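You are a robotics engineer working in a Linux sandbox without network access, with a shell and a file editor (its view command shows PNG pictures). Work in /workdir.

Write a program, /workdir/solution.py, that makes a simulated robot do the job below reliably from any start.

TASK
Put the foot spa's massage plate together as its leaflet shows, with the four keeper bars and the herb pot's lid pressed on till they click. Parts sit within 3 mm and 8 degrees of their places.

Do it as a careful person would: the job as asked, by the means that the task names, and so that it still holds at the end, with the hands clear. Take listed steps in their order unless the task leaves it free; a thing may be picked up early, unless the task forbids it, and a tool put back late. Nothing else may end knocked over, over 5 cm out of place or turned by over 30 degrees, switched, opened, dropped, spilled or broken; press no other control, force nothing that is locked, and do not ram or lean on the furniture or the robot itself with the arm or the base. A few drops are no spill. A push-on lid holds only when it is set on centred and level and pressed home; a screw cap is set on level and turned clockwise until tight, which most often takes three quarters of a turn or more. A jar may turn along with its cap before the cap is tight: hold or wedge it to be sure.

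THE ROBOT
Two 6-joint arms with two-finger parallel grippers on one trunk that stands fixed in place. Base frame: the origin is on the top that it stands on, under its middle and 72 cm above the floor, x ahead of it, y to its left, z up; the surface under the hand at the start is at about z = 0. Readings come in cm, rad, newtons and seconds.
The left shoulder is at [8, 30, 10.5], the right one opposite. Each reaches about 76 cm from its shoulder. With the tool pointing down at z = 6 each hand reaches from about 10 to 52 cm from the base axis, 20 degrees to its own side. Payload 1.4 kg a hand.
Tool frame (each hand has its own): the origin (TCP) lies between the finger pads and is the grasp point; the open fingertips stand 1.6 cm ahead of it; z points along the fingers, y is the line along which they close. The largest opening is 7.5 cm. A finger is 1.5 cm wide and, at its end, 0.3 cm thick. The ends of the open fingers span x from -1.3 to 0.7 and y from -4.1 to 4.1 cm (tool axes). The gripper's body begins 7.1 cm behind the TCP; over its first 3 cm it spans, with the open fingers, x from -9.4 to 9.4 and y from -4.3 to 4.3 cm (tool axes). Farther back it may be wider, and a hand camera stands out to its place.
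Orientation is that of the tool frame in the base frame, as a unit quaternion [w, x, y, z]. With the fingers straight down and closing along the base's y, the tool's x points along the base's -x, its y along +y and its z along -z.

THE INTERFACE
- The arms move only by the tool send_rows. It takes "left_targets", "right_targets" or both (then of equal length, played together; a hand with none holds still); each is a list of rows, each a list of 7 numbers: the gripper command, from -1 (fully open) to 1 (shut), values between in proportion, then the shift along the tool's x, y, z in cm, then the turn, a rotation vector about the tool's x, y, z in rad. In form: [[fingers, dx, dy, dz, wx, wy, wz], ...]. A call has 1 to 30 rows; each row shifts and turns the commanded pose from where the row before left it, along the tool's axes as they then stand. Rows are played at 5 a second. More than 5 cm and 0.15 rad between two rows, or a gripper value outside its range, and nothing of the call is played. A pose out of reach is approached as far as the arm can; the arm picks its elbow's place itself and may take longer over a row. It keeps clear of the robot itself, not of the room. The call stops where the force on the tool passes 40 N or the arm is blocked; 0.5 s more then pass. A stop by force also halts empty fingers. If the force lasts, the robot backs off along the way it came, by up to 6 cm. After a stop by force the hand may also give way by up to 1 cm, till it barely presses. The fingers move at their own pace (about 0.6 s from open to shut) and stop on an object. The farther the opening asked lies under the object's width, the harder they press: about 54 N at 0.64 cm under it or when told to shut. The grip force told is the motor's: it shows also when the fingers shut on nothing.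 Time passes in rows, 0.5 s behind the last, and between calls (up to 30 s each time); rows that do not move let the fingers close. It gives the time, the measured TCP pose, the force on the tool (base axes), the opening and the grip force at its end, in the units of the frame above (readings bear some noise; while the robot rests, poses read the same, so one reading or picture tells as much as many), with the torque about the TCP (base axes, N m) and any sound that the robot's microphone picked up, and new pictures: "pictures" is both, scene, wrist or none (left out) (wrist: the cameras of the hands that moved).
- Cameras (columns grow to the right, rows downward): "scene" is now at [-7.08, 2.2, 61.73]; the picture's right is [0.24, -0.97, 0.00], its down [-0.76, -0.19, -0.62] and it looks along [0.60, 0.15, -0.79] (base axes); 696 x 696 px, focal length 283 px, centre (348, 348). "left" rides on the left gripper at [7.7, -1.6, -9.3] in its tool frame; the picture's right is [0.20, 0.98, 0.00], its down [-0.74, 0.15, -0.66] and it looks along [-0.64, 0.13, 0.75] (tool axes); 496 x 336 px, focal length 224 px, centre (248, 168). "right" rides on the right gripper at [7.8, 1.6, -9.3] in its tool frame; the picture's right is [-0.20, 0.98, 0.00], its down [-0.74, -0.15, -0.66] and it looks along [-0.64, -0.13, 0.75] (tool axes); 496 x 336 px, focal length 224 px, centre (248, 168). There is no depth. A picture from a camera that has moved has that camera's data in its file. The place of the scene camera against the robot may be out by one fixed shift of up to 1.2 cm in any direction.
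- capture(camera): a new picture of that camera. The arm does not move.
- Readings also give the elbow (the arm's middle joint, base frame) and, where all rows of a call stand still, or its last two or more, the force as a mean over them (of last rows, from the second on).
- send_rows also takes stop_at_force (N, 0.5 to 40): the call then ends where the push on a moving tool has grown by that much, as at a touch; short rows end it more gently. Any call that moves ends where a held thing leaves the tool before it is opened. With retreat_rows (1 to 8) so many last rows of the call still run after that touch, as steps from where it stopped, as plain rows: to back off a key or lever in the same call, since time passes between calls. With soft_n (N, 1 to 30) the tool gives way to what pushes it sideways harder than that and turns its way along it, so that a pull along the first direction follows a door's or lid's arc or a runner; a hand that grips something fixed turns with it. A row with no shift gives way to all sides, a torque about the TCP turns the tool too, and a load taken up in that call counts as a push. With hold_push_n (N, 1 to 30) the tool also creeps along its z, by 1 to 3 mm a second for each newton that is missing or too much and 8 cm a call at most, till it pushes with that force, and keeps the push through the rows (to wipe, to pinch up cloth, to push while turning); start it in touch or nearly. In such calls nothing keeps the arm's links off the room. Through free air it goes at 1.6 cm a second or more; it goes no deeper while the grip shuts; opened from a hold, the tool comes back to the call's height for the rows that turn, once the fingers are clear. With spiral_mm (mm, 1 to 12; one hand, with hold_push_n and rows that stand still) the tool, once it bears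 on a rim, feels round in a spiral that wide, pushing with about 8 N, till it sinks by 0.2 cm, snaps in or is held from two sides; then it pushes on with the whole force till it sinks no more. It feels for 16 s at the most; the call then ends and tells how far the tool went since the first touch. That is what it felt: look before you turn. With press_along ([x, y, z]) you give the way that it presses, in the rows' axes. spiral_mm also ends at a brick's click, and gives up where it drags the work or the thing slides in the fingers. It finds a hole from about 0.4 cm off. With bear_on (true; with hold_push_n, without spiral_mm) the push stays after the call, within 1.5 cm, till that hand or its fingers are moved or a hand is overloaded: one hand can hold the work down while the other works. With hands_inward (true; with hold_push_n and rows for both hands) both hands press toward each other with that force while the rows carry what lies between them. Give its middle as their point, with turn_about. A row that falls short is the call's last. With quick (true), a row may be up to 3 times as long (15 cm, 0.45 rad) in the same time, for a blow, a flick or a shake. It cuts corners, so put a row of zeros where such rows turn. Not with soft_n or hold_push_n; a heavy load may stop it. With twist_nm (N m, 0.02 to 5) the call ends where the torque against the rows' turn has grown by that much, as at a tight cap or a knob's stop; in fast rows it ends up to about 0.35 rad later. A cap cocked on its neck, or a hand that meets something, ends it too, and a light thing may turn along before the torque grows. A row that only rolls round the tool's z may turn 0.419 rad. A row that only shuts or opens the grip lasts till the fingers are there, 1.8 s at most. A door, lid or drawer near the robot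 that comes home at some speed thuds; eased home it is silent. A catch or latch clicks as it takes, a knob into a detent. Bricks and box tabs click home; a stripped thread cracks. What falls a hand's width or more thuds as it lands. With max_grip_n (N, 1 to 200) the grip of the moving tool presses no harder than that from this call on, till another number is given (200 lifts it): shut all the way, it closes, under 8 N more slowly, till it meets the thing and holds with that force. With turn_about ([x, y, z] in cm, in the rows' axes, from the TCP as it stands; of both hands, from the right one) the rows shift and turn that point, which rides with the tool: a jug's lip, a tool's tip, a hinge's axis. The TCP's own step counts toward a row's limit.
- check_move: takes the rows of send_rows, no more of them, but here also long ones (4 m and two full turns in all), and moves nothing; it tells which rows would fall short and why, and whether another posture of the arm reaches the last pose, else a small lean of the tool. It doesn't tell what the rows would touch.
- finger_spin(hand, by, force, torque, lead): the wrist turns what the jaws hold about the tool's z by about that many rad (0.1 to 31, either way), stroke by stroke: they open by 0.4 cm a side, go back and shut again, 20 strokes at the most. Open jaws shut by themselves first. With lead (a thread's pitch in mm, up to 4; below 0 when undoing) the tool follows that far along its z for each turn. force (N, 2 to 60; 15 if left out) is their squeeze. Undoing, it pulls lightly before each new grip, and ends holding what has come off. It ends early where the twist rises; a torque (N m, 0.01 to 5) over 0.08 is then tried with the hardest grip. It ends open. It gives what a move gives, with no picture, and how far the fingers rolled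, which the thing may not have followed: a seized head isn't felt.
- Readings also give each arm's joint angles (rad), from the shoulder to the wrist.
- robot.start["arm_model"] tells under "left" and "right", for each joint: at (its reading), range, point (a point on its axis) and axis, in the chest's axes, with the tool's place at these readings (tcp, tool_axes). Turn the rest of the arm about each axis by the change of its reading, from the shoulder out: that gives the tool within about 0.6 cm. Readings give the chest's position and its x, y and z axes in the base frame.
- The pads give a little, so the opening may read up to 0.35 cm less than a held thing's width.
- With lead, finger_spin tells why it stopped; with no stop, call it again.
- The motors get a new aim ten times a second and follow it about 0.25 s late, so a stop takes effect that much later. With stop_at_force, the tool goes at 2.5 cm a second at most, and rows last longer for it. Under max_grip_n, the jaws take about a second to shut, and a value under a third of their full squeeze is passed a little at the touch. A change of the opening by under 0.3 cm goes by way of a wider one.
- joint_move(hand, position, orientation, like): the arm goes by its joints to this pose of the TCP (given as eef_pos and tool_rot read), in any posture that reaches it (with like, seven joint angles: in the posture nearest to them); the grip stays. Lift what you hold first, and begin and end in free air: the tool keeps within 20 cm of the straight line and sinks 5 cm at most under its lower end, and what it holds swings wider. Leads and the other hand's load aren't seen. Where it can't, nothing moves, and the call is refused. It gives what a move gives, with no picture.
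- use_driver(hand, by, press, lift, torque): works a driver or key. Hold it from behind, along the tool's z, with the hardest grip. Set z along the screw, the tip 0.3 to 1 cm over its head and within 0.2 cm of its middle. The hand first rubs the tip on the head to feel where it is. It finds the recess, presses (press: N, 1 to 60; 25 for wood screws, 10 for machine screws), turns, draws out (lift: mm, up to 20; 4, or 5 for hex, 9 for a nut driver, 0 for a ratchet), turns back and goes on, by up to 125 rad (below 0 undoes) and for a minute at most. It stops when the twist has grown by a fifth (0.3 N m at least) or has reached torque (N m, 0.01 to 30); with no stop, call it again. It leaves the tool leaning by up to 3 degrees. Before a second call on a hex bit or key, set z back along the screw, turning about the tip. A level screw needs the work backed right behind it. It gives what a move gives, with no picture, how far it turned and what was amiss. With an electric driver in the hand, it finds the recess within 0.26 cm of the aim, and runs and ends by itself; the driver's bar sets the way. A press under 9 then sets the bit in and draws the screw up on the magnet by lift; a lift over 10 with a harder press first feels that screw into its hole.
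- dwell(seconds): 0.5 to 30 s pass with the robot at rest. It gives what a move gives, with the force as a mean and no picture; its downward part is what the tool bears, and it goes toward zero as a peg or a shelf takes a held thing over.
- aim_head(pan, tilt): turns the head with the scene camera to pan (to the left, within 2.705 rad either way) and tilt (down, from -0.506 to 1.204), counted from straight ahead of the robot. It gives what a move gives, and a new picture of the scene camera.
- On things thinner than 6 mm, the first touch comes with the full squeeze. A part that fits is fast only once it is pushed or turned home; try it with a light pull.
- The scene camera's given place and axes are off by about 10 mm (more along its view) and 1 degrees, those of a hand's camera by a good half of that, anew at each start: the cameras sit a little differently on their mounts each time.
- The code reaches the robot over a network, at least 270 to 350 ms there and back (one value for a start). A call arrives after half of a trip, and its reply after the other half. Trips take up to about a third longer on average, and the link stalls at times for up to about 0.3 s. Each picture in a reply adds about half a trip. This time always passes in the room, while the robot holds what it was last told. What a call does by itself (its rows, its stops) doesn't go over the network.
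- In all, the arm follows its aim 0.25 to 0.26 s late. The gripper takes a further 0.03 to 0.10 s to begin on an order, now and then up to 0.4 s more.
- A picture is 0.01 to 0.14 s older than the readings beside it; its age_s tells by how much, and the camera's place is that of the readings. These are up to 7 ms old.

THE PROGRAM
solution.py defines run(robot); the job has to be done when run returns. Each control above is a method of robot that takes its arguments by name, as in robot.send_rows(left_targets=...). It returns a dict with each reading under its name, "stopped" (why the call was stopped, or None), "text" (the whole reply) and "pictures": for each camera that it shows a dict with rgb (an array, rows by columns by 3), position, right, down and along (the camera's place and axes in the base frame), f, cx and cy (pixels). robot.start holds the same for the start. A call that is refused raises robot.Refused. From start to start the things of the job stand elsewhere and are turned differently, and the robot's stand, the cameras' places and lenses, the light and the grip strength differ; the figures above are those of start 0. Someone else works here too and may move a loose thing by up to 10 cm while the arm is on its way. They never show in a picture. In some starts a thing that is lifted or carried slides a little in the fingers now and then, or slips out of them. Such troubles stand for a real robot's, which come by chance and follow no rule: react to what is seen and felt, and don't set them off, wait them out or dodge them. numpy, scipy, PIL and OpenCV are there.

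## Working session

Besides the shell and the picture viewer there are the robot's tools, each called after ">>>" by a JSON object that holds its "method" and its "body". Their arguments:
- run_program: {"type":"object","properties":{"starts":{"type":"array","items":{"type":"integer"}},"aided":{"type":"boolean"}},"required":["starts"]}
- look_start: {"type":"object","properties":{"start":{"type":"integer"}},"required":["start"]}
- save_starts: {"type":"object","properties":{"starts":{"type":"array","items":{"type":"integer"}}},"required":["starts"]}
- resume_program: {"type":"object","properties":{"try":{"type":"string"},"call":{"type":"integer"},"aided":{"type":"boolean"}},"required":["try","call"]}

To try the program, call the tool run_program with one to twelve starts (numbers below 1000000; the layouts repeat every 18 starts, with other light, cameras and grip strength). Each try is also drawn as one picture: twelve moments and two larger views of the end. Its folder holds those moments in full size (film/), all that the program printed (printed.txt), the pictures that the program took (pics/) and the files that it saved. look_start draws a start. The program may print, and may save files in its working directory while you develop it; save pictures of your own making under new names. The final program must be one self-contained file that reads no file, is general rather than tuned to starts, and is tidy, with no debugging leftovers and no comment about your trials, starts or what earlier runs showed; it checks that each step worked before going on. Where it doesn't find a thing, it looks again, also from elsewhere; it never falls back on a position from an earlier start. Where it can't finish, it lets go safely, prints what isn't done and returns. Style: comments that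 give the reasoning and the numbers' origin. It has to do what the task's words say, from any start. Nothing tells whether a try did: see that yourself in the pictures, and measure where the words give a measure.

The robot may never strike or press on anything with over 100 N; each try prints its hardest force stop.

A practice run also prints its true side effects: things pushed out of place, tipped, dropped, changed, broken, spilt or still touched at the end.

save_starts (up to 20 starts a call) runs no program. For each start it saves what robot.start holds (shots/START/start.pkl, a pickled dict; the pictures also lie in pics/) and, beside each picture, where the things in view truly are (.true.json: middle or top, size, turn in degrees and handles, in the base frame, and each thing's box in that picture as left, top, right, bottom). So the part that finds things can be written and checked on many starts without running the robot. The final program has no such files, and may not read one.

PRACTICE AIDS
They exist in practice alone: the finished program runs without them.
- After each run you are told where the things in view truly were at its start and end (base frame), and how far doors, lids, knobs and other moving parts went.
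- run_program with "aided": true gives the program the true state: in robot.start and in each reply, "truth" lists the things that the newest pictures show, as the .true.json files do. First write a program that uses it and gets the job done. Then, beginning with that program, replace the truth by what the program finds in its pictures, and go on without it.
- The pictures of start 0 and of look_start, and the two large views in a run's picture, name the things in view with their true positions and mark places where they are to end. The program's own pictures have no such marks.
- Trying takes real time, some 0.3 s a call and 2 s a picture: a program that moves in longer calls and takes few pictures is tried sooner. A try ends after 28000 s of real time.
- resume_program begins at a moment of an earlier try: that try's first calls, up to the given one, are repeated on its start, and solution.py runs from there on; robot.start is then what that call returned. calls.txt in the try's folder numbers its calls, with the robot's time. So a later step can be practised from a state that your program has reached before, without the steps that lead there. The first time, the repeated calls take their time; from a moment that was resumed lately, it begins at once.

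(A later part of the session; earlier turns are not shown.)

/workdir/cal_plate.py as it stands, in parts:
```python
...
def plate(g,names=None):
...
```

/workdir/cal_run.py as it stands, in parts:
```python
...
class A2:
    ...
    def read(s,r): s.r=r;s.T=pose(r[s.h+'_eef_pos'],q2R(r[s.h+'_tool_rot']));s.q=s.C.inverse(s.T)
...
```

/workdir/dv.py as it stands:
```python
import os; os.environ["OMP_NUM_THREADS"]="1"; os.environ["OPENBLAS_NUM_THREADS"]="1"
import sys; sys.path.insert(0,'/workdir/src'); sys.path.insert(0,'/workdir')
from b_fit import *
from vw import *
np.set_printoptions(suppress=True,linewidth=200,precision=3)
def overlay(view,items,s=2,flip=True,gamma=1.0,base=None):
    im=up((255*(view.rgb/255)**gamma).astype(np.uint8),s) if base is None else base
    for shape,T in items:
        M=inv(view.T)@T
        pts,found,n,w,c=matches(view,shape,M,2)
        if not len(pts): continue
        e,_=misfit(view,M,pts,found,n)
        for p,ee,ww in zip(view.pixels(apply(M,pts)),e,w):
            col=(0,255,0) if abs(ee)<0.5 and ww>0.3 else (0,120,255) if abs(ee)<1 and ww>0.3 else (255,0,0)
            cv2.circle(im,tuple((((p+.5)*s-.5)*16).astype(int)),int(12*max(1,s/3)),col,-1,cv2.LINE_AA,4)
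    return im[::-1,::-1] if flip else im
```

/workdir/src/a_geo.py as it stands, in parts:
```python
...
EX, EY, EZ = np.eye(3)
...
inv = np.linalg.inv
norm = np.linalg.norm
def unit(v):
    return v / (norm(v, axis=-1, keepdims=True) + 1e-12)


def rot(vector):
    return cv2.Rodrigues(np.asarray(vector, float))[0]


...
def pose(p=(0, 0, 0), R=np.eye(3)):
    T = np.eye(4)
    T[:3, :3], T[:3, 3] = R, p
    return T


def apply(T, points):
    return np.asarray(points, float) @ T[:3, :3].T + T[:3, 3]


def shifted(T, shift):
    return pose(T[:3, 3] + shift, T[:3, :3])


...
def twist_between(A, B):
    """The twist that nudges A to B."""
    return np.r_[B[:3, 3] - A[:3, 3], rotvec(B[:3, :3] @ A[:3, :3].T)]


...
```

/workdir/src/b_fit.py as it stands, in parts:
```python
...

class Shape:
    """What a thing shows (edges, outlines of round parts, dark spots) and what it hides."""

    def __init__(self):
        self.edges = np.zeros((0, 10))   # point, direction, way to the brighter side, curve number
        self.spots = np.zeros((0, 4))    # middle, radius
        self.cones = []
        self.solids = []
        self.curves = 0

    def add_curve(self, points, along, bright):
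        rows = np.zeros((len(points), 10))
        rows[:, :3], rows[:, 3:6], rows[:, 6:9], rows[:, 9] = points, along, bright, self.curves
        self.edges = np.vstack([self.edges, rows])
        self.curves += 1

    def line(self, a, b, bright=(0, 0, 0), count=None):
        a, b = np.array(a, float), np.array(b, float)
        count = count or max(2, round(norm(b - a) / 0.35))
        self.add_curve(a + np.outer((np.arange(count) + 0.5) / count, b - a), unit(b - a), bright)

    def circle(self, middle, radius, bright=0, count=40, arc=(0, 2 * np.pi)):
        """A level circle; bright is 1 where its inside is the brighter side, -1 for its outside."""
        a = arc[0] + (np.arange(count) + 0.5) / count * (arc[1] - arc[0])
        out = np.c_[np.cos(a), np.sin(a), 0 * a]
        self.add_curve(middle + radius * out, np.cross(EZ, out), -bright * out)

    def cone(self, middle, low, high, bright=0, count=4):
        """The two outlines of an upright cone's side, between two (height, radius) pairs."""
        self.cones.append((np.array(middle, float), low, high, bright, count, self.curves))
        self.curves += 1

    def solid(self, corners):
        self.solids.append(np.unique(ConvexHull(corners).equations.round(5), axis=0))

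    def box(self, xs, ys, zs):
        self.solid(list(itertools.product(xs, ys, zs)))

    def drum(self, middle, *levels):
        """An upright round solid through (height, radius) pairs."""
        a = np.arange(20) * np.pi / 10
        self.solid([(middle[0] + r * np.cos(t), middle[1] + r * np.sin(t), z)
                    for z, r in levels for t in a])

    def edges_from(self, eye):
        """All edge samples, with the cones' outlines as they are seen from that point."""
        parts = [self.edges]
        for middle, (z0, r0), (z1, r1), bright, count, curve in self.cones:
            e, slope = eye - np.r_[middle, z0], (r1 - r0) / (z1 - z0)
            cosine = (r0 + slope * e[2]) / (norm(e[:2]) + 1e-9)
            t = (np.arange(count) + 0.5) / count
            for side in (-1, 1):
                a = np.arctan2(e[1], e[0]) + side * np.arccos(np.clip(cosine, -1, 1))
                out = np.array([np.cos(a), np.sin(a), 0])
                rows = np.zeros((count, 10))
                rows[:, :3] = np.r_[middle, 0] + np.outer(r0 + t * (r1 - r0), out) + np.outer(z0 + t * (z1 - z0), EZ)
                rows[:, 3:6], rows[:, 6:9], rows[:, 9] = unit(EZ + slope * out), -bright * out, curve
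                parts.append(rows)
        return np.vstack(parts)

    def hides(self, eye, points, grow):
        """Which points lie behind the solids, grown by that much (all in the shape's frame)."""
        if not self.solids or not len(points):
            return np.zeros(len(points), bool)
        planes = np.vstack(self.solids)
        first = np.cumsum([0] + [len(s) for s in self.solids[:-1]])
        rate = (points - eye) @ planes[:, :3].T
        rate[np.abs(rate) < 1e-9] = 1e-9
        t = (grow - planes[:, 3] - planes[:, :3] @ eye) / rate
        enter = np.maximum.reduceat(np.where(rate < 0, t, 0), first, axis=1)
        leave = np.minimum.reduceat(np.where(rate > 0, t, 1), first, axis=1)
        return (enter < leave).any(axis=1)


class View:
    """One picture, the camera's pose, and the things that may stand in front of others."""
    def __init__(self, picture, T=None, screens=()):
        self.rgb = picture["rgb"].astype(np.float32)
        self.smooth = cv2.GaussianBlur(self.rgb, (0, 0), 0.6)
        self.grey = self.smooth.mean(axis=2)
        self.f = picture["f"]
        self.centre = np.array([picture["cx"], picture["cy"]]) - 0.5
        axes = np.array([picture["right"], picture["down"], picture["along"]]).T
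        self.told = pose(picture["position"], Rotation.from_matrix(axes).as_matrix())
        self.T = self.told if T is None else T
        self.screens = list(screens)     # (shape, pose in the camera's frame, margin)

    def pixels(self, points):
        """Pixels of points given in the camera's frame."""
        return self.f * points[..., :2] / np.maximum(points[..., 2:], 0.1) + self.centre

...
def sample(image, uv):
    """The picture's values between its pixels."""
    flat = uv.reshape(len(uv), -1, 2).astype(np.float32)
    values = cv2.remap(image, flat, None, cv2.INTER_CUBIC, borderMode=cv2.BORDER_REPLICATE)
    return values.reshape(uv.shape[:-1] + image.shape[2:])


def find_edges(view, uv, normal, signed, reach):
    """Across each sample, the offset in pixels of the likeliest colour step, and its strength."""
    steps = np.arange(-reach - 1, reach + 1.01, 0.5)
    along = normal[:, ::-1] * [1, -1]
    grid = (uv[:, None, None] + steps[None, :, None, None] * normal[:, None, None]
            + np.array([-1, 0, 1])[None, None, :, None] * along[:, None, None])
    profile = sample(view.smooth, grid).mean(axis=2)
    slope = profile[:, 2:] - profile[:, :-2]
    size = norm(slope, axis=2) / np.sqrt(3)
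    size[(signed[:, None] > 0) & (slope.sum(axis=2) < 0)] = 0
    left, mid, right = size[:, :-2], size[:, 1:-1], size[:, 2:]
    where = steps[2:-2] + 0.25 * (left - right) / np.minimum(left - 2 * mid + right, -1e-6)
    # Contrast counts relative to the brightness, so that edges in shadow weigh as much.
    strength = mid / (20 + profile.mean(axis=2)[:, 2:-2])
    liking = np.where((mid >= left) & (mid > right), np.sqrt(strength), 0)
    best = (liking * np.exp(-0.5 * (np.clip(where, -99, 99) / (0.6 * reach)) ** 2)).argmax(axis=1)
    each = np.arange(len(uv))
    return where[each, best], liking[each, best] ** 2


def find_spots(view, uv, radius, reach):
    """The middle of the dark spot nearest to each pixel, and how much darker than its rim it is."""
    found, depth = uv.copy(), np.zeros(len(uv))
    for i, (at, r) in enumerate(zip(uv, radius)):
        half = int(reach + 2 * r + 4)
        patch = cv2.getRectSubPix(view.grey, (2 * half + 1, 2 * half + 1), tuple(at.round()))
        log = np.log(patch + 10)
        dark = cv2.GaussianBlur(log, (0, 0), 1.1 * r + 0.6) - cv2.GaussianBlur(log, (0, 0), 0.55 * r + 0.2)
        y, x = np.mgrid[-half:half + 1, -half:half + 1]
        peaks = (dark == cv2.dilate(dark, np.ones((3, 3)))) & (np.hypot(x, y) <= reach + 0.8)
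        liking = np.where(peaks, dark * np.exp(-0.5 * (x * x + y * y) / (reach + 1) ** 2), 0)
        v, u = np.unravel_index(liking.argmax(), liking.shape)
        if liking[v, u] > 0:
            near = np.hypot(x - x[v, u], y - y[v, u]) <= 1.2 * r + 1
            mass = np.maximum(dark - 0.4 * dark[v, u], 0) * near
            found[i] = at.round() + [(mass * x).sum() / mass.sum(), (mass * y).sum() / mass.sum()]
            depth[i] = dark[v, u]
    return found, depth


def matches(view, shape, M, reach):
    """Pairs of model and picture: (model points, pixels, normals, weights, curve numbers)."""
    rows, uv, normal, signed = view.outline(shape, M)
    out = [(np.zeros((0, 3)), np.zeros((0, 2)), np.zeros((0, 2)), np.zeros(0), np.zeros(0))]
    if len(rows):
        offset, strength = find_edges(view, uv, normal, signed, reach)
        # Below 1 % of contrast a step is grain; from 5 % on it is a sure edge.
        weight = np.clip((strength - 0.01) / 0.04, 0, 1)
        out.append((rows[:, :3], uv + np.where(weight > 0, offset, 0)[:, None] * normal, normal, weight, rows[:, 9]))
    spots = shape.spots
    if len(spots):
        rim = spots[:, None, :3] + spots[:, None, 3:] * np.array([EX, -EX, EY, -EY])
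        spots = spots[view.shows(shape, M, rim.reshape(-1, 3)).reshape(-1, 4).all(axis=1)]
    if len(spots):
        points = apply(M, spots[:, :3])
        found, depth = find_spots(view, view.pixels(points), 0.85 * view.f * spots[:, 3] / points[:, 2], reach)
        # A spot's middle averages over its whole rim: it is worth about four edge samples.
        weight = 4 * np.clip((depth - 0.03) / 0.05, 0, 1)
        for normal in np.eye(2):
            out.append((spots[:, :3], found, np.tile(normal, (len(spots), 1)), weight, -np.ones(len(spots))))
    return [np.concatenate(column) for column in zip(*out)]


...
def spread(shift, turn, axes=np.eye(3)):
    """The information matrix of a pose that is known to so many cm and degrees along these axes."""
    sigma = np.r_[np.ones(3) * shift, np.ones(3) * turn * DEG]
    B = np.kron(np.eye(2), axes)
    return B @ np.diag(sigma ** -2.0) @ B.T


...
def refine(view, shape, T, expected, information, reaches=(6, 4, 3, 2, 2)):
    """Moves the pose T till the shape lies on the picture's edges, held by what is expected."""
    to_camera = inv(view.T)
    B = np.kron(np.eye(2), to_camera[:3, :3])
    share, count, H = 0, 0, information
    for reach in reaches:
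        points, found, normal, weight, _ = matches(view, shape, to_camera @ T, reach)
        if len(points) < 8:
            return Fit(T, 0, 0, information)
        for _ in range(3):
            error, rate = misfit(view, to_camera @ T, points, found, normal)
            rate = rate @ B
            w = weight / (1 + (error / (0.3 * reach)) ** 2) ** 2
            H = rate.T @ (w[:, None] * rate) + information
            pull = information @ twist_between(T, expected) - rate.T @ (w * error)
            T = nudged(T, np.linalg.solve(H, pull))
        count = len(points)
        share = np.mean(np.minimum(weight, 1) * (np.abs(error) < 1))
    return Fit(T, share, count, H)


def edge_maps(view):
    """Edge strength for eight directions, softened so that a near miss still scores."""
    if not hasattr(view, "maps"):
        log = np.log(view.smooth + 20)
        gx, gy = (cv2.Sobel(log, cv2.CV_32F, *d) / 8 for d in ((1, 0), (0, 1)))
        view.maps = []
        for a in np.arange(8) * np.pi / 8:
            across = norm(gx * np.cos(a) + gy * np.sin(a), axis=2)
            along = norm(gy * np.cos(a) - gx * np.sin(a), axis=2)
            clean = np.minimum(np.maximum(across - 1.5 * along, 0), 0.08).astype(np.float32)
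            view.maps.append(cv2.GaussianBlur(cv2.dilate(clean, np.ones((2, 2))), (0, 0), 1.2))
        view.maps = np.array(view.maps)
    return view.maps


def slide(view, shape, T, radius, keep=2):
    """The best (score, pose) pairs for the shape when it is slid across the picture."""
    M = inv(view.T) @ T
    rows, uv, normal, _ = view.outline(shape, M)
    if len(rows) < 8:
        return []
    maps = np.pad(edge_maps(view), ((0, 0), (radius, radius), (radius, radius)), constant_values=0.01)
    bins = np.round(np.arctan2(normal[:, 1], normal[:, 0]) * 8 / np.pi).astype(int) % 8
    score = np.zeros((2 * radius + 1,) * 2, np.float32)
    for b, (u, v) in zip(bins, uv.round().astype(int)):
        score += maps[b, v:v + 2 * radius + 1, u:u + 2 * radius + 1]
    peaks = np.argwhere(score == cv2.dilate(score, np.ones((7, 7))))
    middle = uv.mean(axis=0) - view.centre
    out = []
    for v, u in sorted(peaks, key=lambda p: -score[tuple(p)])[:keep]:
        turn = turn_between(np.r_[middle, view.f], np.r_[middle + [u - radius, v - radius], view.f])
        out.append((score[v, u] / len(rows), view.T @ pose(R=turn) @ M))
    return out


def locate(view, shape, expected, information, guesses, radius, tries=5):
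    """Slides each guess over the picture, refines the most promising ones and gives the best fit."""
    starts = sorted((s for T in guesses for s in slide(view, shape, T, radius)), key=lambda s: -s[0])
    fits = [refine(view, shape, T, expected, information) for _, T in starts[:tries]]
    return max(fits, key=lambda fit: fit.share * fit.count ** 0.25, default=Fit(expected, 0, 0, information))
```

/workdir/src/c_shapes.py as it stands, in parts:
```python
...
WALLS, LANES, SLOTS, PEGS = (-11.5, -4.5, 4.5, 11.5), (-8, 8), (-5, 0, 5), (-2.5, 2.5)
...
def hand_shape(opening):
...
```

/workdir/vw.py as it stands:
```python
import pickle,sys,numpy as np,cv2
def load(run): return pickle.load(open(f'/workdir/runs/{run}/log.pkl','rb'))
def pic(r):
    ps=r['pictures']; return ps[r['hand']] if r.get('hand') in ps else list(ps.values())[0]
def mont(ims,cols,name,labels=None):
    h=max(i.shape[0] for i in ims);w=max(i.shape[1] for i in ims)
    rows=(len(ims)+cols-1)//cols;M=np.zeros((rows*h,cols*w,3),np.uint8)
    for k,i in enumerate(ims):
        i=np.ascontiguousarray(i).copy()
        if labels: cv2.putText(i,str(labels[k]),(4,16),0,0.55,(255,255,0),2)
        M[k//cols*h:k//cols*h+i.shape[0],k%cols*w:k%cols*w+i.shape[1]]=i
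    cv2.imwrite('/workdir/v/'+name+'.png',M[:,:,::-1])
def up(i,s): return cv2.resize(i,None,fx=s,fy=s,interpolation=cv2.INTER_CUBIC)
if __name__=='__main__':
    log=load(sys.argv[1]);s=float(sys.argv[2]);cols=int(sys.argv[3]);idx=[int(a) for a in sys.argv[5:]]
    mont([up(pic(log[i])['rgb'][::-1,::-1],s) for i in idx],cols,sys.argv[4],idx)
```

View /workdir/v/a.png

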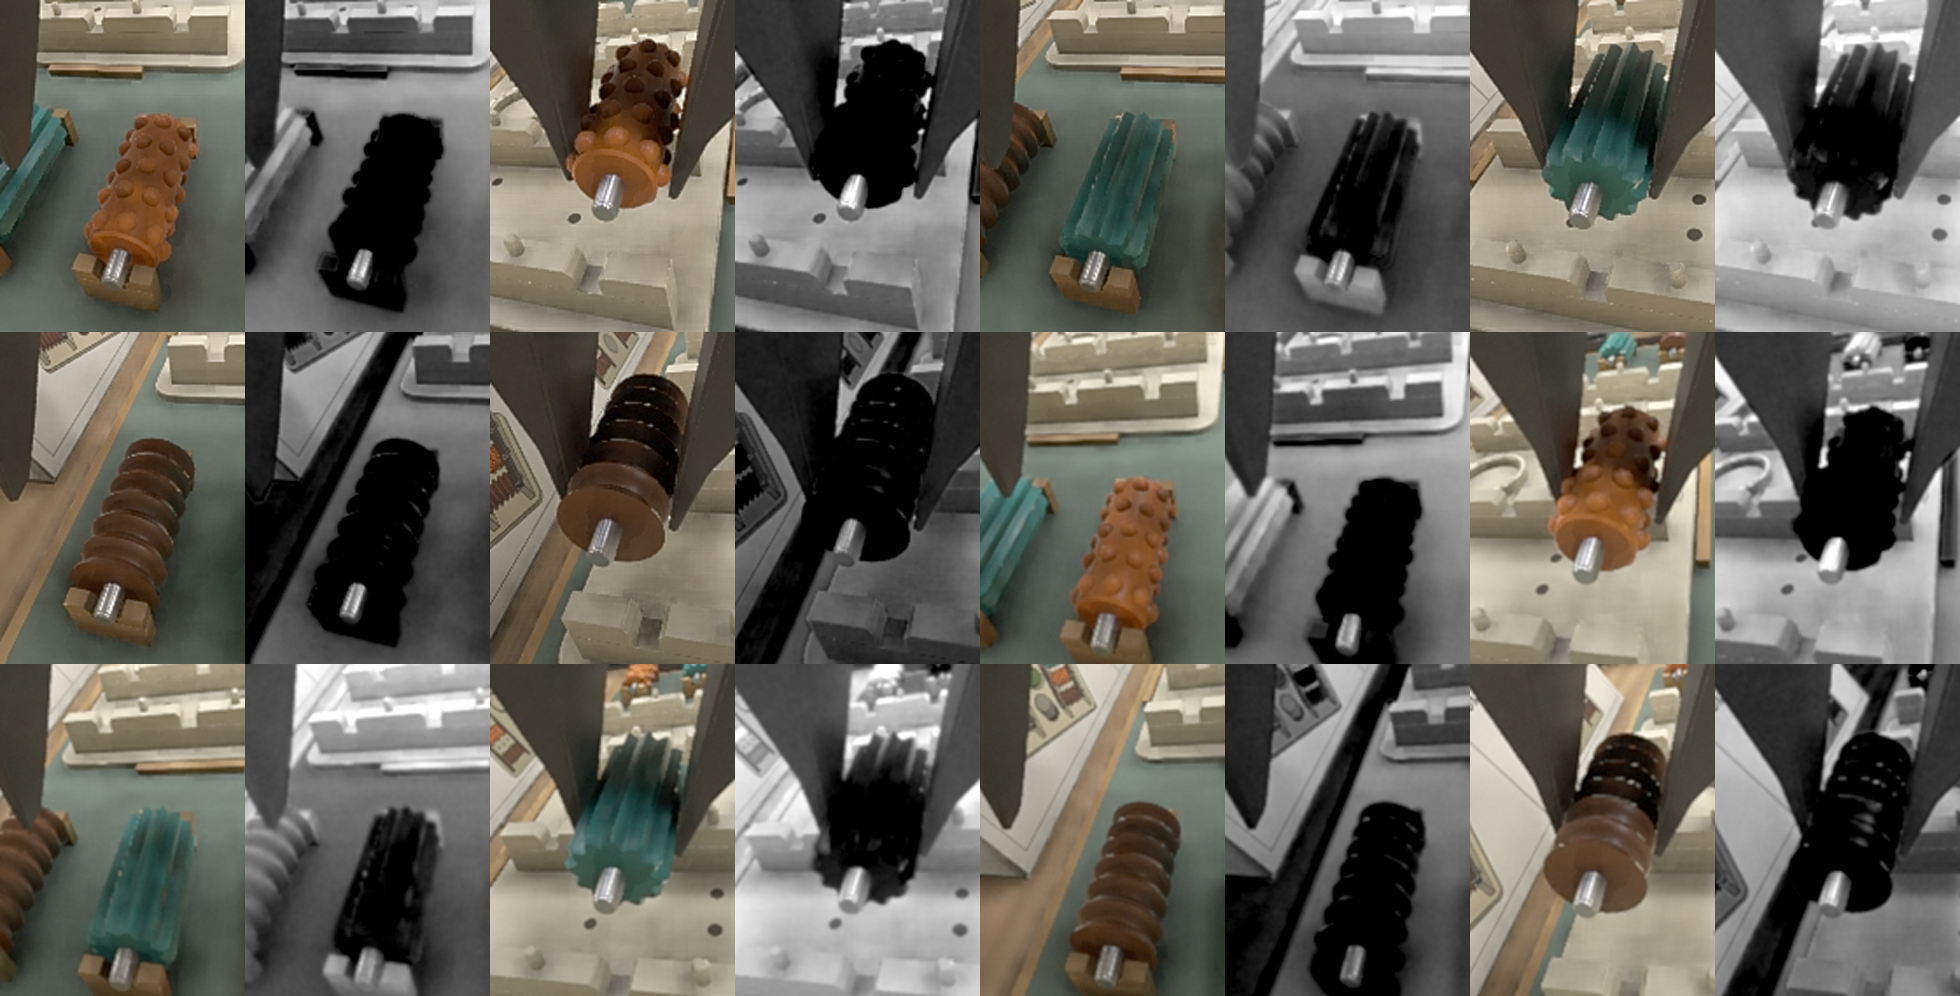

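```bash
cd /workdir; cp src/b_fit.py /tmp/b_fit_old.py; python - <<'E'
import re
s=open('src/b_fit.py').read()
s=s.replace('''    def __init__(self):
        self.edges = np.zeros((0, 10))   # point, direction, way to the brighter side, curve number
        self.spots = np.zeros((0, 4))    # middle, radius
        self.cones = []
        self.solids = []
        self.curves = 0

    def add_curve(self, points, along, bright):
        rows = np.zeros((len(points), 10))
        rows[:, :3], rows[:, 3:6], rows[:, 6:9], rows[:, 9] = points, along, bright, self.curves
        self.edges = np.vstack([self.edges, rows])
        self.curves += 1
''','''    def __init__(self, rough=0.0, filter_=None):
        self.edges = np.zeros((0, 9))    # point, direction, way to the brighter side
        self.spots = np.zeros((0, 4))    # middle, radius
        self.cones, self.caps, self.solids = [], [], []
        self.rough = rough               # by how many cm the true outline may stray from this one
        self.filter = filter_            # weights of red, green and blue that show the thing best

    def add(self, other, T):
        """Takes in another shape that stands at the pose T."""
        self.edges = np.vstack([self.edges, np.c_[apply(T, other.edges[:, :3]), other.edges[:, 3:6] @ T[:3, :3].T,
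                                                  other.edges[:, 6:] @ T[:3, :3].T]])
        self.spots = np.vstack([self.spots, np.c_[apply(T, other.spots[:, :3]), other.spots[:, 3]]])
        self.solids += [planes @ inv(T) for planes in other.solids]
''')
s=s.replace('''        self.add_curve(a + np.outer((np.arange(count) + 0.5) / count, b - a), unit(b - a), bright)
''','''        points = a + np.outer((np.arange(count) + 0.5) / count, b - a)
        self.edges = np.vstack([self.edges, edge_rows(points, unit(b - a), bright)])
''')
s=s.replace('''        a = arc[0] + (np.arange(count) + 0.5) / count * (arc[1] - arc[0])
        out = np.c_[np.cos(a), np.sin(a), 0 * a]
        self.add_curve(middle + radius * out, np.cross(EZ, out), -bright * out)
''','''        self.edges = np.vstack([self.edges, arc_rows(middle, radius, bright, count, arc)])
''')
s=s.replace('''        self.cones.append((np.array(middle, float), low, high, bright, count, self.curves))
        self.curves += 1
''','''        self.cones.append((np.array(middle, float), low, high, bright, count))
''')
a=s.index('    def edges_from(self, eye):');b=s.index('    def hides(')
s=s[:a]+'''    def edges_from(self, eye):
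        """All edge samples, with the outlines of round parts as they are seen from that point."""
        parts = [self.edges]
        for middle, (z0, r0), (z1, r1), bright, count in self.cones:
            e, slope = eye - np.r_[middle, z0], (r1 - r0) / (z1 - z0)
            swing = np.arccos(np.clip((r0 + slope * e[2]) / (norm(e[:2]) + 1e-9), -1, 1))
            t = (np.arange(count) + 0.5) / count
            for a in np.arctan2(e[1], e[0]) + np.array([-swing, swing]):
                out = np.array([np.cos(a), np.sin(a), 0])
                points = np.r_[middle, 0] + np.outer(r0 + t * (r1 - r0), out) + np.outer(z0 + t * (z1 - z0), EZ)
                parts.append(edge_rows(points, unit(EZ + slope * out), -bright * out))
        for z, radius in self.caps:      # a dark drum's end: only half of its circle is outline
            a = np.arctan2(eye[1], eye[0]) + np.pi * ((eye[2] - z) * z > 0)
            parts.append(arc_rows((0, 0, z), radius, -1, 16, (a - 1.3, a + 1.3)))
        return np.vstack(parts)

'''+s[b:]
s=s.replace('''

class Shape:''','''

def edge_rows(points, along, bright):
    return np.hstack(np.broadcast_arrays(points, along, bright))


def arc_rows(middle, radius, bright, count, arc):
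    a = arc[0] + (np.arange(count) + 0.5) / count * (arc[1] - arc[0])
    out = np.c_[np.cos(a), np.sin(a), 0 * a]
    return edge_rows(middle + radius * out, np.cross(EZ, out), -bright * out)


class Shape:''',1)
s=s.replace('''        self.rgb = picture["rgb"].astype(np.float32)
        self.smooth = cv2.GaussianBlur(self.rgb, (0, 0), 0.6)
        self.grey = self.smooth.mean(axis=2)
''','''        self.rgb = cv2.GaussianBlur(picture["rgb"].astype(np.float32), (0, 0), 0.6)
        self.cache = {}
''')
s=s.replace('''    def pixels(self, points):''','''    def image(self, shape):
        """The picture through the shape's filter."""
        if shape.filter is None:
            return self.rgb
        if shape.filter not in self.cache:
            self.cache[shape.filter] = np.maximum(self.rgb @ np.float32(shape.filter), 0)[..., None].repeat(3, axis=2)
        return self.cache[shape.filter]

    def pixels(self, points):''')
s=s.replace('def find_edges(view, uv,','def find_edges(image, uv,').replace('sample(view.smooth, grid)','sample(image, grid)')
s=s.replace('def find_spots(view, uv,','def find_spots(image, uv,').replace('cv2.getRectSubPix(view.grey, (2 * half + 1, 2 * half + 1), tuple(at.round()))\n        log = np.log(patch + 10)','cv2.getRectSubPix(image, (2 * half + 1, 2 * half + 1), tuple(at.round()))\n        log = np.log(patch.mean(axis=2) + 10)')
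s=s.replace('find_edges(view, uv, normal','find_edges(view.image(shape), uv, normal').replace('find_spots(view, view.pixels','find_spots(view.rgb, view.pixels')
s=s.replace('(model points, pixels, normals, weights, curve numbers)','(model points, pixels, normals, weights)').replace('np.zeros((0, 2)), np.zeros(0), np.zeros(0))]','np.zeros((0, 2)), np.zeros(0))]').replace(', normal, weight, rows[:, 9]))',', normal, weight))').replace(', weight, -np.ones(len(spots))))',', weight))')
s=s.replace('''    share, count, H = 0, 0, information
    for reach in reaches:
        points, found, normal, weight, _ = matches(view, shape, to_camera @ T, reach)
''','''    share, count, H = 0, 0, information
    stray = view.f * shape.rough / norm(T[:3, 3] - view.T[:3, 3])
    for reach in reaches:
        points, found, normal, weight = matches(view, shape, to_camera @ T, reach + round(stray))
''').replace('w = weight / (1 + (error / (0.3 * reach)) ** 2) ** 2','w = weight / (1 + (error / (0.3 * reach + stray)) ** 2) ** 2 / (1 + stray)').replace('(np.abs(error) < 1))','(np.abs(error) < 1 + 0.5 * stray))')
a=s.index('def edge_maps(view):');b=s.index('def slide(')
s=s[:a]+'''def edge_maps(view, shape):
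    """Edge strength for eight directions, softened so that a near miss still scores."""
    key = ("edges", shape.filter)
    if key not in view.cache:
        log = np.log(view.image(shape) + 20)
        gx, gy = (cv2.Sobel(log, cv2.CV_32F, *d) / 8 for d in ((1, 0), (0, 1)))
        maps = []
        for a in np.arange(8) * np.pi / 8:
            cos, sin = np.float32([np.cos(a), np.sin(a)])
            across, along = (cv2.sqrt(cv2.transform(g * g, np.ones((1, 3))))
                             for g in (gx * cos + gy * sin, gy * cos - gx * sin))
            clean = np.clip(across - 1.5 * along, 0, 0.08)
            maps.append(cv2.GaussianBlur(cv2.dilate(clean, np.ones((2, 2))), (0, 0), 1.2))
        view.cache[key] = np.array(maps)
    return view.cache[key]


'''+s[b:]
s=s.replace('np.pad(edge_maps(view),','np.pad(edge_maps(view, shape),')
open('src/b_fit.py','w').write(s)
s=open('dv.py').read().replace('pts,found,n,w,c=matches(view,shape,M,2)','pts,found,n,w=matches(view,shape,M,2+(2 if shape.rough else 0))').replace('im=up((255*(view.rgb/255)**gamma)','im=up((255*(view.rgb.clip(0,255)/255)**gamma)')
open('dv.py','w').write(s)
E
cat >> src/c_shapes.py <<'E'


# Each loose part has its origin in its middle.  Round parts have their axis along z; a bar is
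# long along x.
def roller_shape(side, end, rough, filter_):
    """A roller seen through a filter that turns its colour black and leaves its steel pins bright."""
    s = Shape(rough, filter_)
    s.cone((0, 0), (-2.4, side), (2.4, side), -1, 16)
    for k in (-1, 1):
        s.caps.append((2.85 * k, end))
        s.cone((0, 0), *sorted([(2.9 * k, 0.31), (3.7 * k, 0.31)]), 1, 6)
        s.circle((0, 0, 2.85 * k), 0.31, 1, 20)
    s.drum((0, 0), (-2.85, end), (2.85, end))
    s.drum((0, 0), (-3.9, 0.31), (3.9, 0.31))
    return s


def bar_shape():
    s = Shape()
    for z, k in itertools.product((-0.58, 0.47), (-1, 1)):
        s.line((-7.1, 0.6 * k, z), (7.1, 0.6 * k, z), count=28)
        s.line((7.49 * k, -0.3, z), (7.49 * k, 0.3, z), count=5)
    s.solid([(a * x, b * y, z) for a, b in itertools.product((-1, 1), (-1, 1))
             for x, y in ((7.49, 0.3), (7.2, 0.6)) for z in (-0.58, 0.47)])
    s.spots = np.array([(x, 0, 0.5, 0.28) for x in PEGS])
    return s


def pot_shape():
    s = Shape()
    s.circle((0, 0, 1.33), 1.884)
    s.circle((0, 0, 1.25), 1.48)
    s.circle((0, 0, 0.4), 1.41, count=24)        # the herbs' level
    s.circle((0, 0, -1.37), 1.87)
    s.cone((0, 0), (-1.1, 1.86), (1.2, 1.86), count=8)
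    s.drum((0, 0), (-1.42, 1.87), (0.4, 1.87))
    for a in np.arange(12) * np.pi / 6:
        s.solid([(r * np.cos(a + b), r * np.sin(a + b), z)
                 for r in (1.6, 1.88) for b in (0, np.pi / 6) for z in (0, 1.31)])
    return s


def pumice_shape():
    """The dark foot is smooth and round; the stone on it is uneven, so little of it is used."""
    s = Shape()
    s.circle((0, 0, -1.7), 2.09, count=60)
    s.circle((0, 0, -0.29), 1.99, count=60)
    s.cone((0, 0), (-1.6, 2.09), (-0.4, 2.09), count=6)
    s.cone((0, 0), (0, 1.99), (1, 1.99), count=4)
    s.circle((0, 0, 1.62), 1.62, count=16)
    s.drum((0, 0), (-1.7, 2.09), (-0.4, 2.09))
    s.drum((0, 0), (-0.29, 1.9), (1.1, 1.9), (1.62, 1.55))
    return s


def lid_shape():
    s = Shape()
    levels = (-0.29, 1.99), (0.56, 1.99), (0.77, 1.81)
    for z, radius in levels:
        s.circle((0, 0, z), radius)
    s.cone((0, 0), (-0.1, 1.99), (0.55, 1.99), count=3)
    s.drum((0, 0), *levels)
    s.spots = np.array([(r * np.cos(a), r * np.sin(a), 0.78, 0.14)
                        for r, count in ((0.6, 6), (1.3, 12)) for a in np.arange(count) * 2 * np.pi / count])
    return s


def cradle_shape():
    """The cheeks that carry the loose rollers beside the plate."""
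    s = Shape()
    for x, y, k in itertools.product((-6, 0, 6), (-22.5, 22.5), (-1, 1)):
        ys = (y + 3.15 * k, y + 3.75 * k)
        s.box((x - 1.3, x + 1.3), ys, (0, 1.4))
        s.box((x - 1.3, x - 0.62), ys, (0, 1.9))
        s.box((x + 0.62, x + 1.3), ys, (0, 1.9))
    return s


CRADLES = cradle_shape()
E
cat > dd.py <<'E'
from dv import *; from c_shapes import *
VV=pickle.load(open('views.pkl','rb'));logs={r:load(r if r!='5' else '005_start3') for r in VV}
def getview(r,i):
    T,X,tool,P=VV[r][i];rr=logs[r][i];v=View(pic(rr),T,[(hand_shape(round(rr[rr['hand']+'_gripper_width'],1)),inv(X),.15)]);v.tool=tool;v.X=X;v.P=P;v.r=rr;return v
def crop(v,items,s=3,h=230,c=None,gamma=.7):
    im=overlay(v,items,s,flip=False,gamma=gamma);u,w=(v.pixels(apply(inv(v.T),items[0][1][:3,3] if c is None else c))*s).astype(int);im=np.pad(im,((2*h,2*h),(2*h,2*h),(0,0)));u=int(np.clip(u,0,v.rgb.shape[1]*s));w=int(np.clip(w,0,v.rgb.shape[0]*s));return im[w+h:w+3*h,u+h:u+3*h][::-1,::-1]
E
cat > t5.py <<'E'
from dd import *;import time
SH={'brown':roller_shape(1.42,1.465,.06,(-1.4,0,2.5)),'orange':roller_shape(1.4,1.25,.1,(-1.1,0,2.5)),'teal':roller_shape(1.45,1.36,.1,(2.5,-1.4,0))}
rng=np.random.default_rng(0);ims=[];E={}
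for r in ['009_start3','009_start21','009_start39','009_start12']:
  idx=[i for i in VV[r] if logs[r][i]['tag']!='plate']
  for n,(k,x,y) in enumerate([('orange',-6,22.5),('teal',0,22.5),('brown',6,22.5),('brown',-6,-22.5),('teal',0,-22.5),('orange',6,-22.5)]):
    s=k[:2]+' ';H0=None
    for j,i in enumerate(idx[7*n:7*n+7]):
        v=getview(r,i);Q=v.P@pose((x,y,1.7),rot(EX*np.pi/2))
        if j<5: v.screens.append((CRADLES,inv(v.T)@v.P,.05))
        if j<3:
            info=spread([1,1,.15],[1.5,20,10]);f=locate(v,SH[k],Q,info,[shifted(Q,[*rng.normal(0,.4,2),0])],20,2);e=twist_between(Q,f.T)*[10,10,10,57,57,57];Q1=f.T
            s+=f'{f.share:.2f} ({e[0]:.1f},{e[1]:.1f},{e[2]:.1f},{e[5]:.0f}°) '
        elif j>3:
            if H0 is None: H0=inv(v.tool)@Q1
            Q=v.tool@H0;info=spread([.4,.05,.3],[30,5,1.5],v.tool[:3,:3]);f=locate(v,SH[k],Q,info,[shifted(Q,v.tool[:3,:3]@rng.normal(0,[.3,0,.2]))],20,2)
            e=twist_between(H0,inv(v.tool)@f.T)*[10,10,10,57,57,57];s+=f'| {f.share:.2f} ({e[0]:.1f},{e[1]:.1f},{e[2]:.1f},{e[4]:.0f}°) '
        if r=='009_start39' and j in(2,6): ims.append(crop(v,[(SH[k],f.T)]))
    print(s)
mont(ims,4,'a')
E
time python t5.py
```

```text
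or 0.71 (-0.3,0.6,0.7,-0°) 0.78 (0.0,0.7,0.7,-1°) 0.88 (1.2,0.7,-0.5,-0°) | 0.75 (0.4,-0.2,1.9,-0°) | 0.90 (-0.6,0.2,1.4,-2°) | 0.89 (-1.0,0.1,1.5,-1°) 
te 0.82 (1.0,-0.8,-0.3,-3°) 0.79 (1.5,0.7,-1.1,0°) 1.00 (2.2,0.1,-0.9,-1°) | 0.94 (2.2,0.1,-1.0,1°) | 0.92 (-1.0,0.3,2.0,-2°) | 0.88 (-1.2,0.3,1.9,-2°) 
br 0.54 (1.8,1.6,-0.8,-2°) 0.56 (1.2,0.9,0.4,-1°) 0.85 (2.0,-0.7,0.4,-0°) | 0.86 (1.0,-0.4,1.6,-0°) | 0.85 (2.2,-0.5,0.3,-0°) | 0.93 (2.2,-0.3,0.3,-0°) 
br 0.64 (1.3,-0.1,-0.4,1°) 0.75 (0.7,-0.4,-0.3,1°) 0.87 (0.5,-3.6,1.3,1°) | 0.72 (-3.0,0.7,1.7,2°) | 0.84 (-2.3,0.6,1.1,2°) | 0.73 (-1.7,0.6,-1.6,-0°) 
te 0.94 (-0.6,0.3,0.2,0°) 0.82 (2.4,-0.1,-2.0,0°) 0.95 (1.3,-1.0,-1.0,-1°) | 0.76 (2.9,0.2,-2.9,1°) | 0.76 (-0.4,0.1,-0.5,-2°) | 0.83 (-0.9,-0.0,0.2,-2°) 
or 0.76 (-1.4,-1.8,1.3,-0°) 0.78 (0.9,-0.9,0.1,1°) 0.84 (1.0,0.1,-0.5,1°) | 0.72 (2.8,0.1,-1.4,2°) | 0.77 (-0.3,-0.5,1.3,0°) | 0.83 (-0.6,-0.2,1.9,-0°) 
or 0.66 (0.2,0.6,0.1,-1°) 0.84 (0.3,0.6,0.1,-0°) 0.84 (1.2,1.0,-0.6,0°) | 0.83 (-0.2,-0.0,0.9,-2°) | 0.81 (-2.1,0.3,0.9,-4°) | 0.86 (-2.5,0.2,1.5,-2°) 
te 0.86 (-8.1,0.6,0.6,1°) 0.90 (0.8,0.3,-1.3,1°) 1.00 (1.3,-0.7,-0.7,1°) | 0.88 (2.7,0.0,-0.8,0°) | 0.88 (-0.3,-0.2,0.3,-4°) | 0.80 (-0.0,0.2,1.4,-2°) 
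br 0.41 (5.0,1.9,0.1,1°) 0.54 (0.2,0.1,0.4,-1°) 0.78 (1.1,-0.6,0.6,0°) | 0.76 (3.6,0.4,-0.5,0°) | 0.88 (3.2,0.4,-0.3,-0°) | 0.91 (2.9,0.5,-0.1,-0°) 
br 0.68 (1.1,-0.2,-0.1,0°) 0.70 (0.3,-0.7,0.2,1°) 0.74 (0.8,-1.4,0.5,1°) | 0.58 (-1.2,0.3,1.2,0°) | 0.71 (0.6,0.3,-0.6,1°) | 0.80 (0.0,0.3,0.1,1°) 
te 0.86 (-0.9,0.3,0.5,-1°) 0.81 (1.7,-0.9,-1.4,-2°) 0.89 (1.0,-1.1,-0.9,-1°) | 0.78 (2.2,0.2,-1.9,1°) | 0.77 (-1.6,0.1,0.6,-2°) | 0.77 (-1.9,-0.1,1.9,-1°) 
or 0.75 (-0.3,-2.5,1.1,-0°) 0.74 (1.0,-1.0,0.4,1°) 0.77 (1.3,0.4,-0.5,0°) | 0.67 (1.6,0.1,-0.3,1°) | 0.73 (-0.6,-0.5,1.4,-0°) | 0.87 (-1.3,-0.2,2.4,-0°) 
or 0.68 (0.2,0.6,0.0,-1°) 0.76 (-0.1,1.0,0.8,0°) 0.82 (1.3,0.9,-0.6,0°) | 0.74 (0.5,-0.1,0.4,-0°) | 0.79 (-1.1,0.2,1.0,-2°) | 0.83 (-1.2,0.2,0.8,-2°) 
te 0.81 (-7.0,0.6,0.1,-0°) 0.88 (2.1,-0.2,-2.0,-1°) 0.95 (2.1,-0.8,-1.2,-1°) | 0.86 (0.5,-0.4,0.1,1°) | 0.84 (-2.6,-0.7,0.1,-5°) | 0.84 (-2.2,-0.2,2.0,-3°) 
br 0.45 (15.5,0.3,0.1,-5°) 0.56 (0.8,0.0,0.7,-1°) 0.73 (1.2,10.3,0.8,0°) | 0.69 (-5.6,-0.7,0.5,-4°) | 0.44 (14.0,0.4,-1.3,8°) | 0.96 (-9.1,-0.7,0.8,-0°) 
br 0.62 (0.8,-0.1,0.5,0°) 0.66 (1.0,-0.4,-0.2,1°) 0.88 (0.8,-0.9,0.2,0°) | 0.77 (0.2,-0.0,0.1,1°) | 0.89 (0.8,0.0,-0.7,1°) | 0.92 (0.4,0.0,-0.4,1°) 
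te 0.85 (0.5,-0.1,-0.3,-0°) 0.78 (1.8,-0.7,-1.6,-2°) 0.81 (1.6,-0.6,-1.4,-0°) | 0.73 (0.4,0.0,-0.6,0°) | 0.79 (-1.6,0.0,1.3,-2°) | 0.89 (-2.0,0.1,2.1,-2°) 
or 0.74 (-0.2,-1.8,0.8,-0°) 0.66 (-0.0,-0.4,0.9,1°) 0.75 (2.2,0.9,-0.5,1°) | 0.75 (1.9,0.3,-0.9,2°) | 0.78 (-0.8,-0.2,2.1,-0°) | 0.86 (-0.5,-0.2,1.5,0°) 
or 0.70 (-0.5,0.7,0.9,-1°) 0.77 (0.7,0.5,-0.1,-0°) 0.85 (1.4,1.3,-0.8,-0°) | 0.78 (-2.0,-0.8,2.0,0°) | 0.86 (-3.5,-0.6,3.4,-1°) | 0.86 (-3.9,-0.6,3.8,-1°) 
te 0.87 (-8.7,-0.4,0.9,1°) 0.88 (1.7,0.5,-1.3,0°) 0.92 (1.4,0.7,-1.3,0°) | 0.76 (1.0,-0.0,0.6,1°) | 0.86 (-2.2,-0.4,0.8,-2°) | 0.94 (-2.1,-0.4,1.2,-1°) 
br 0.39 (18.3,17.5,1.1,11°) 0.66 (1.5,1.3,0.5,-0°) 0.86 (1.1,-0.1,0.0,-1°) | 0.89 (1.6,-0.5,-0.3,1°) | 0.90 (1.4,-0.3,0.1,-1°) | 0.88 (1.6,-0.6,-0.5,1°) 
br 0.59 (1.0,-0.1,0.3,1°) 0.72 (-0.0,-0.4,0.2,1°) 0.93 (0.5,-1.1,0.5,1°) | 0.76 (-0.4,0.5,1.0,0°) | 0.90 (0.2,0.4,0.2,1°) | 0.89 (-0.3,0.5,0.9,-0°) 
te 0.92 (-0.5,-0.6,-0.0,-0°) 0.71 (-6.3,-3.6,0.8,-1°) 0.72 (1.4,0.4,-1.5,-0°) | 0.68 (0.4,-0.1,-0.2,-2°) | 0.78 (-0.6,0.1,0.5,-3°) | 0.86 (-0.6,0.4,-0.3,-4°) 
or 0.78 (-0.4,-1.4,0.9,-0°) 0.74 (0.8,0.1,0.4,1°) 0.87 (0.9,0.5,-0.3,1°) | 0.83 (3.9,0.3,-2.0,2°) | 0.80 (-0.2,-0.2,2.3,-0°) | 0.80 (0.2,-0.3,2.0,-1°) 
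real	0m14.647s
user	0m12.966s
sys	0m1.653s
```

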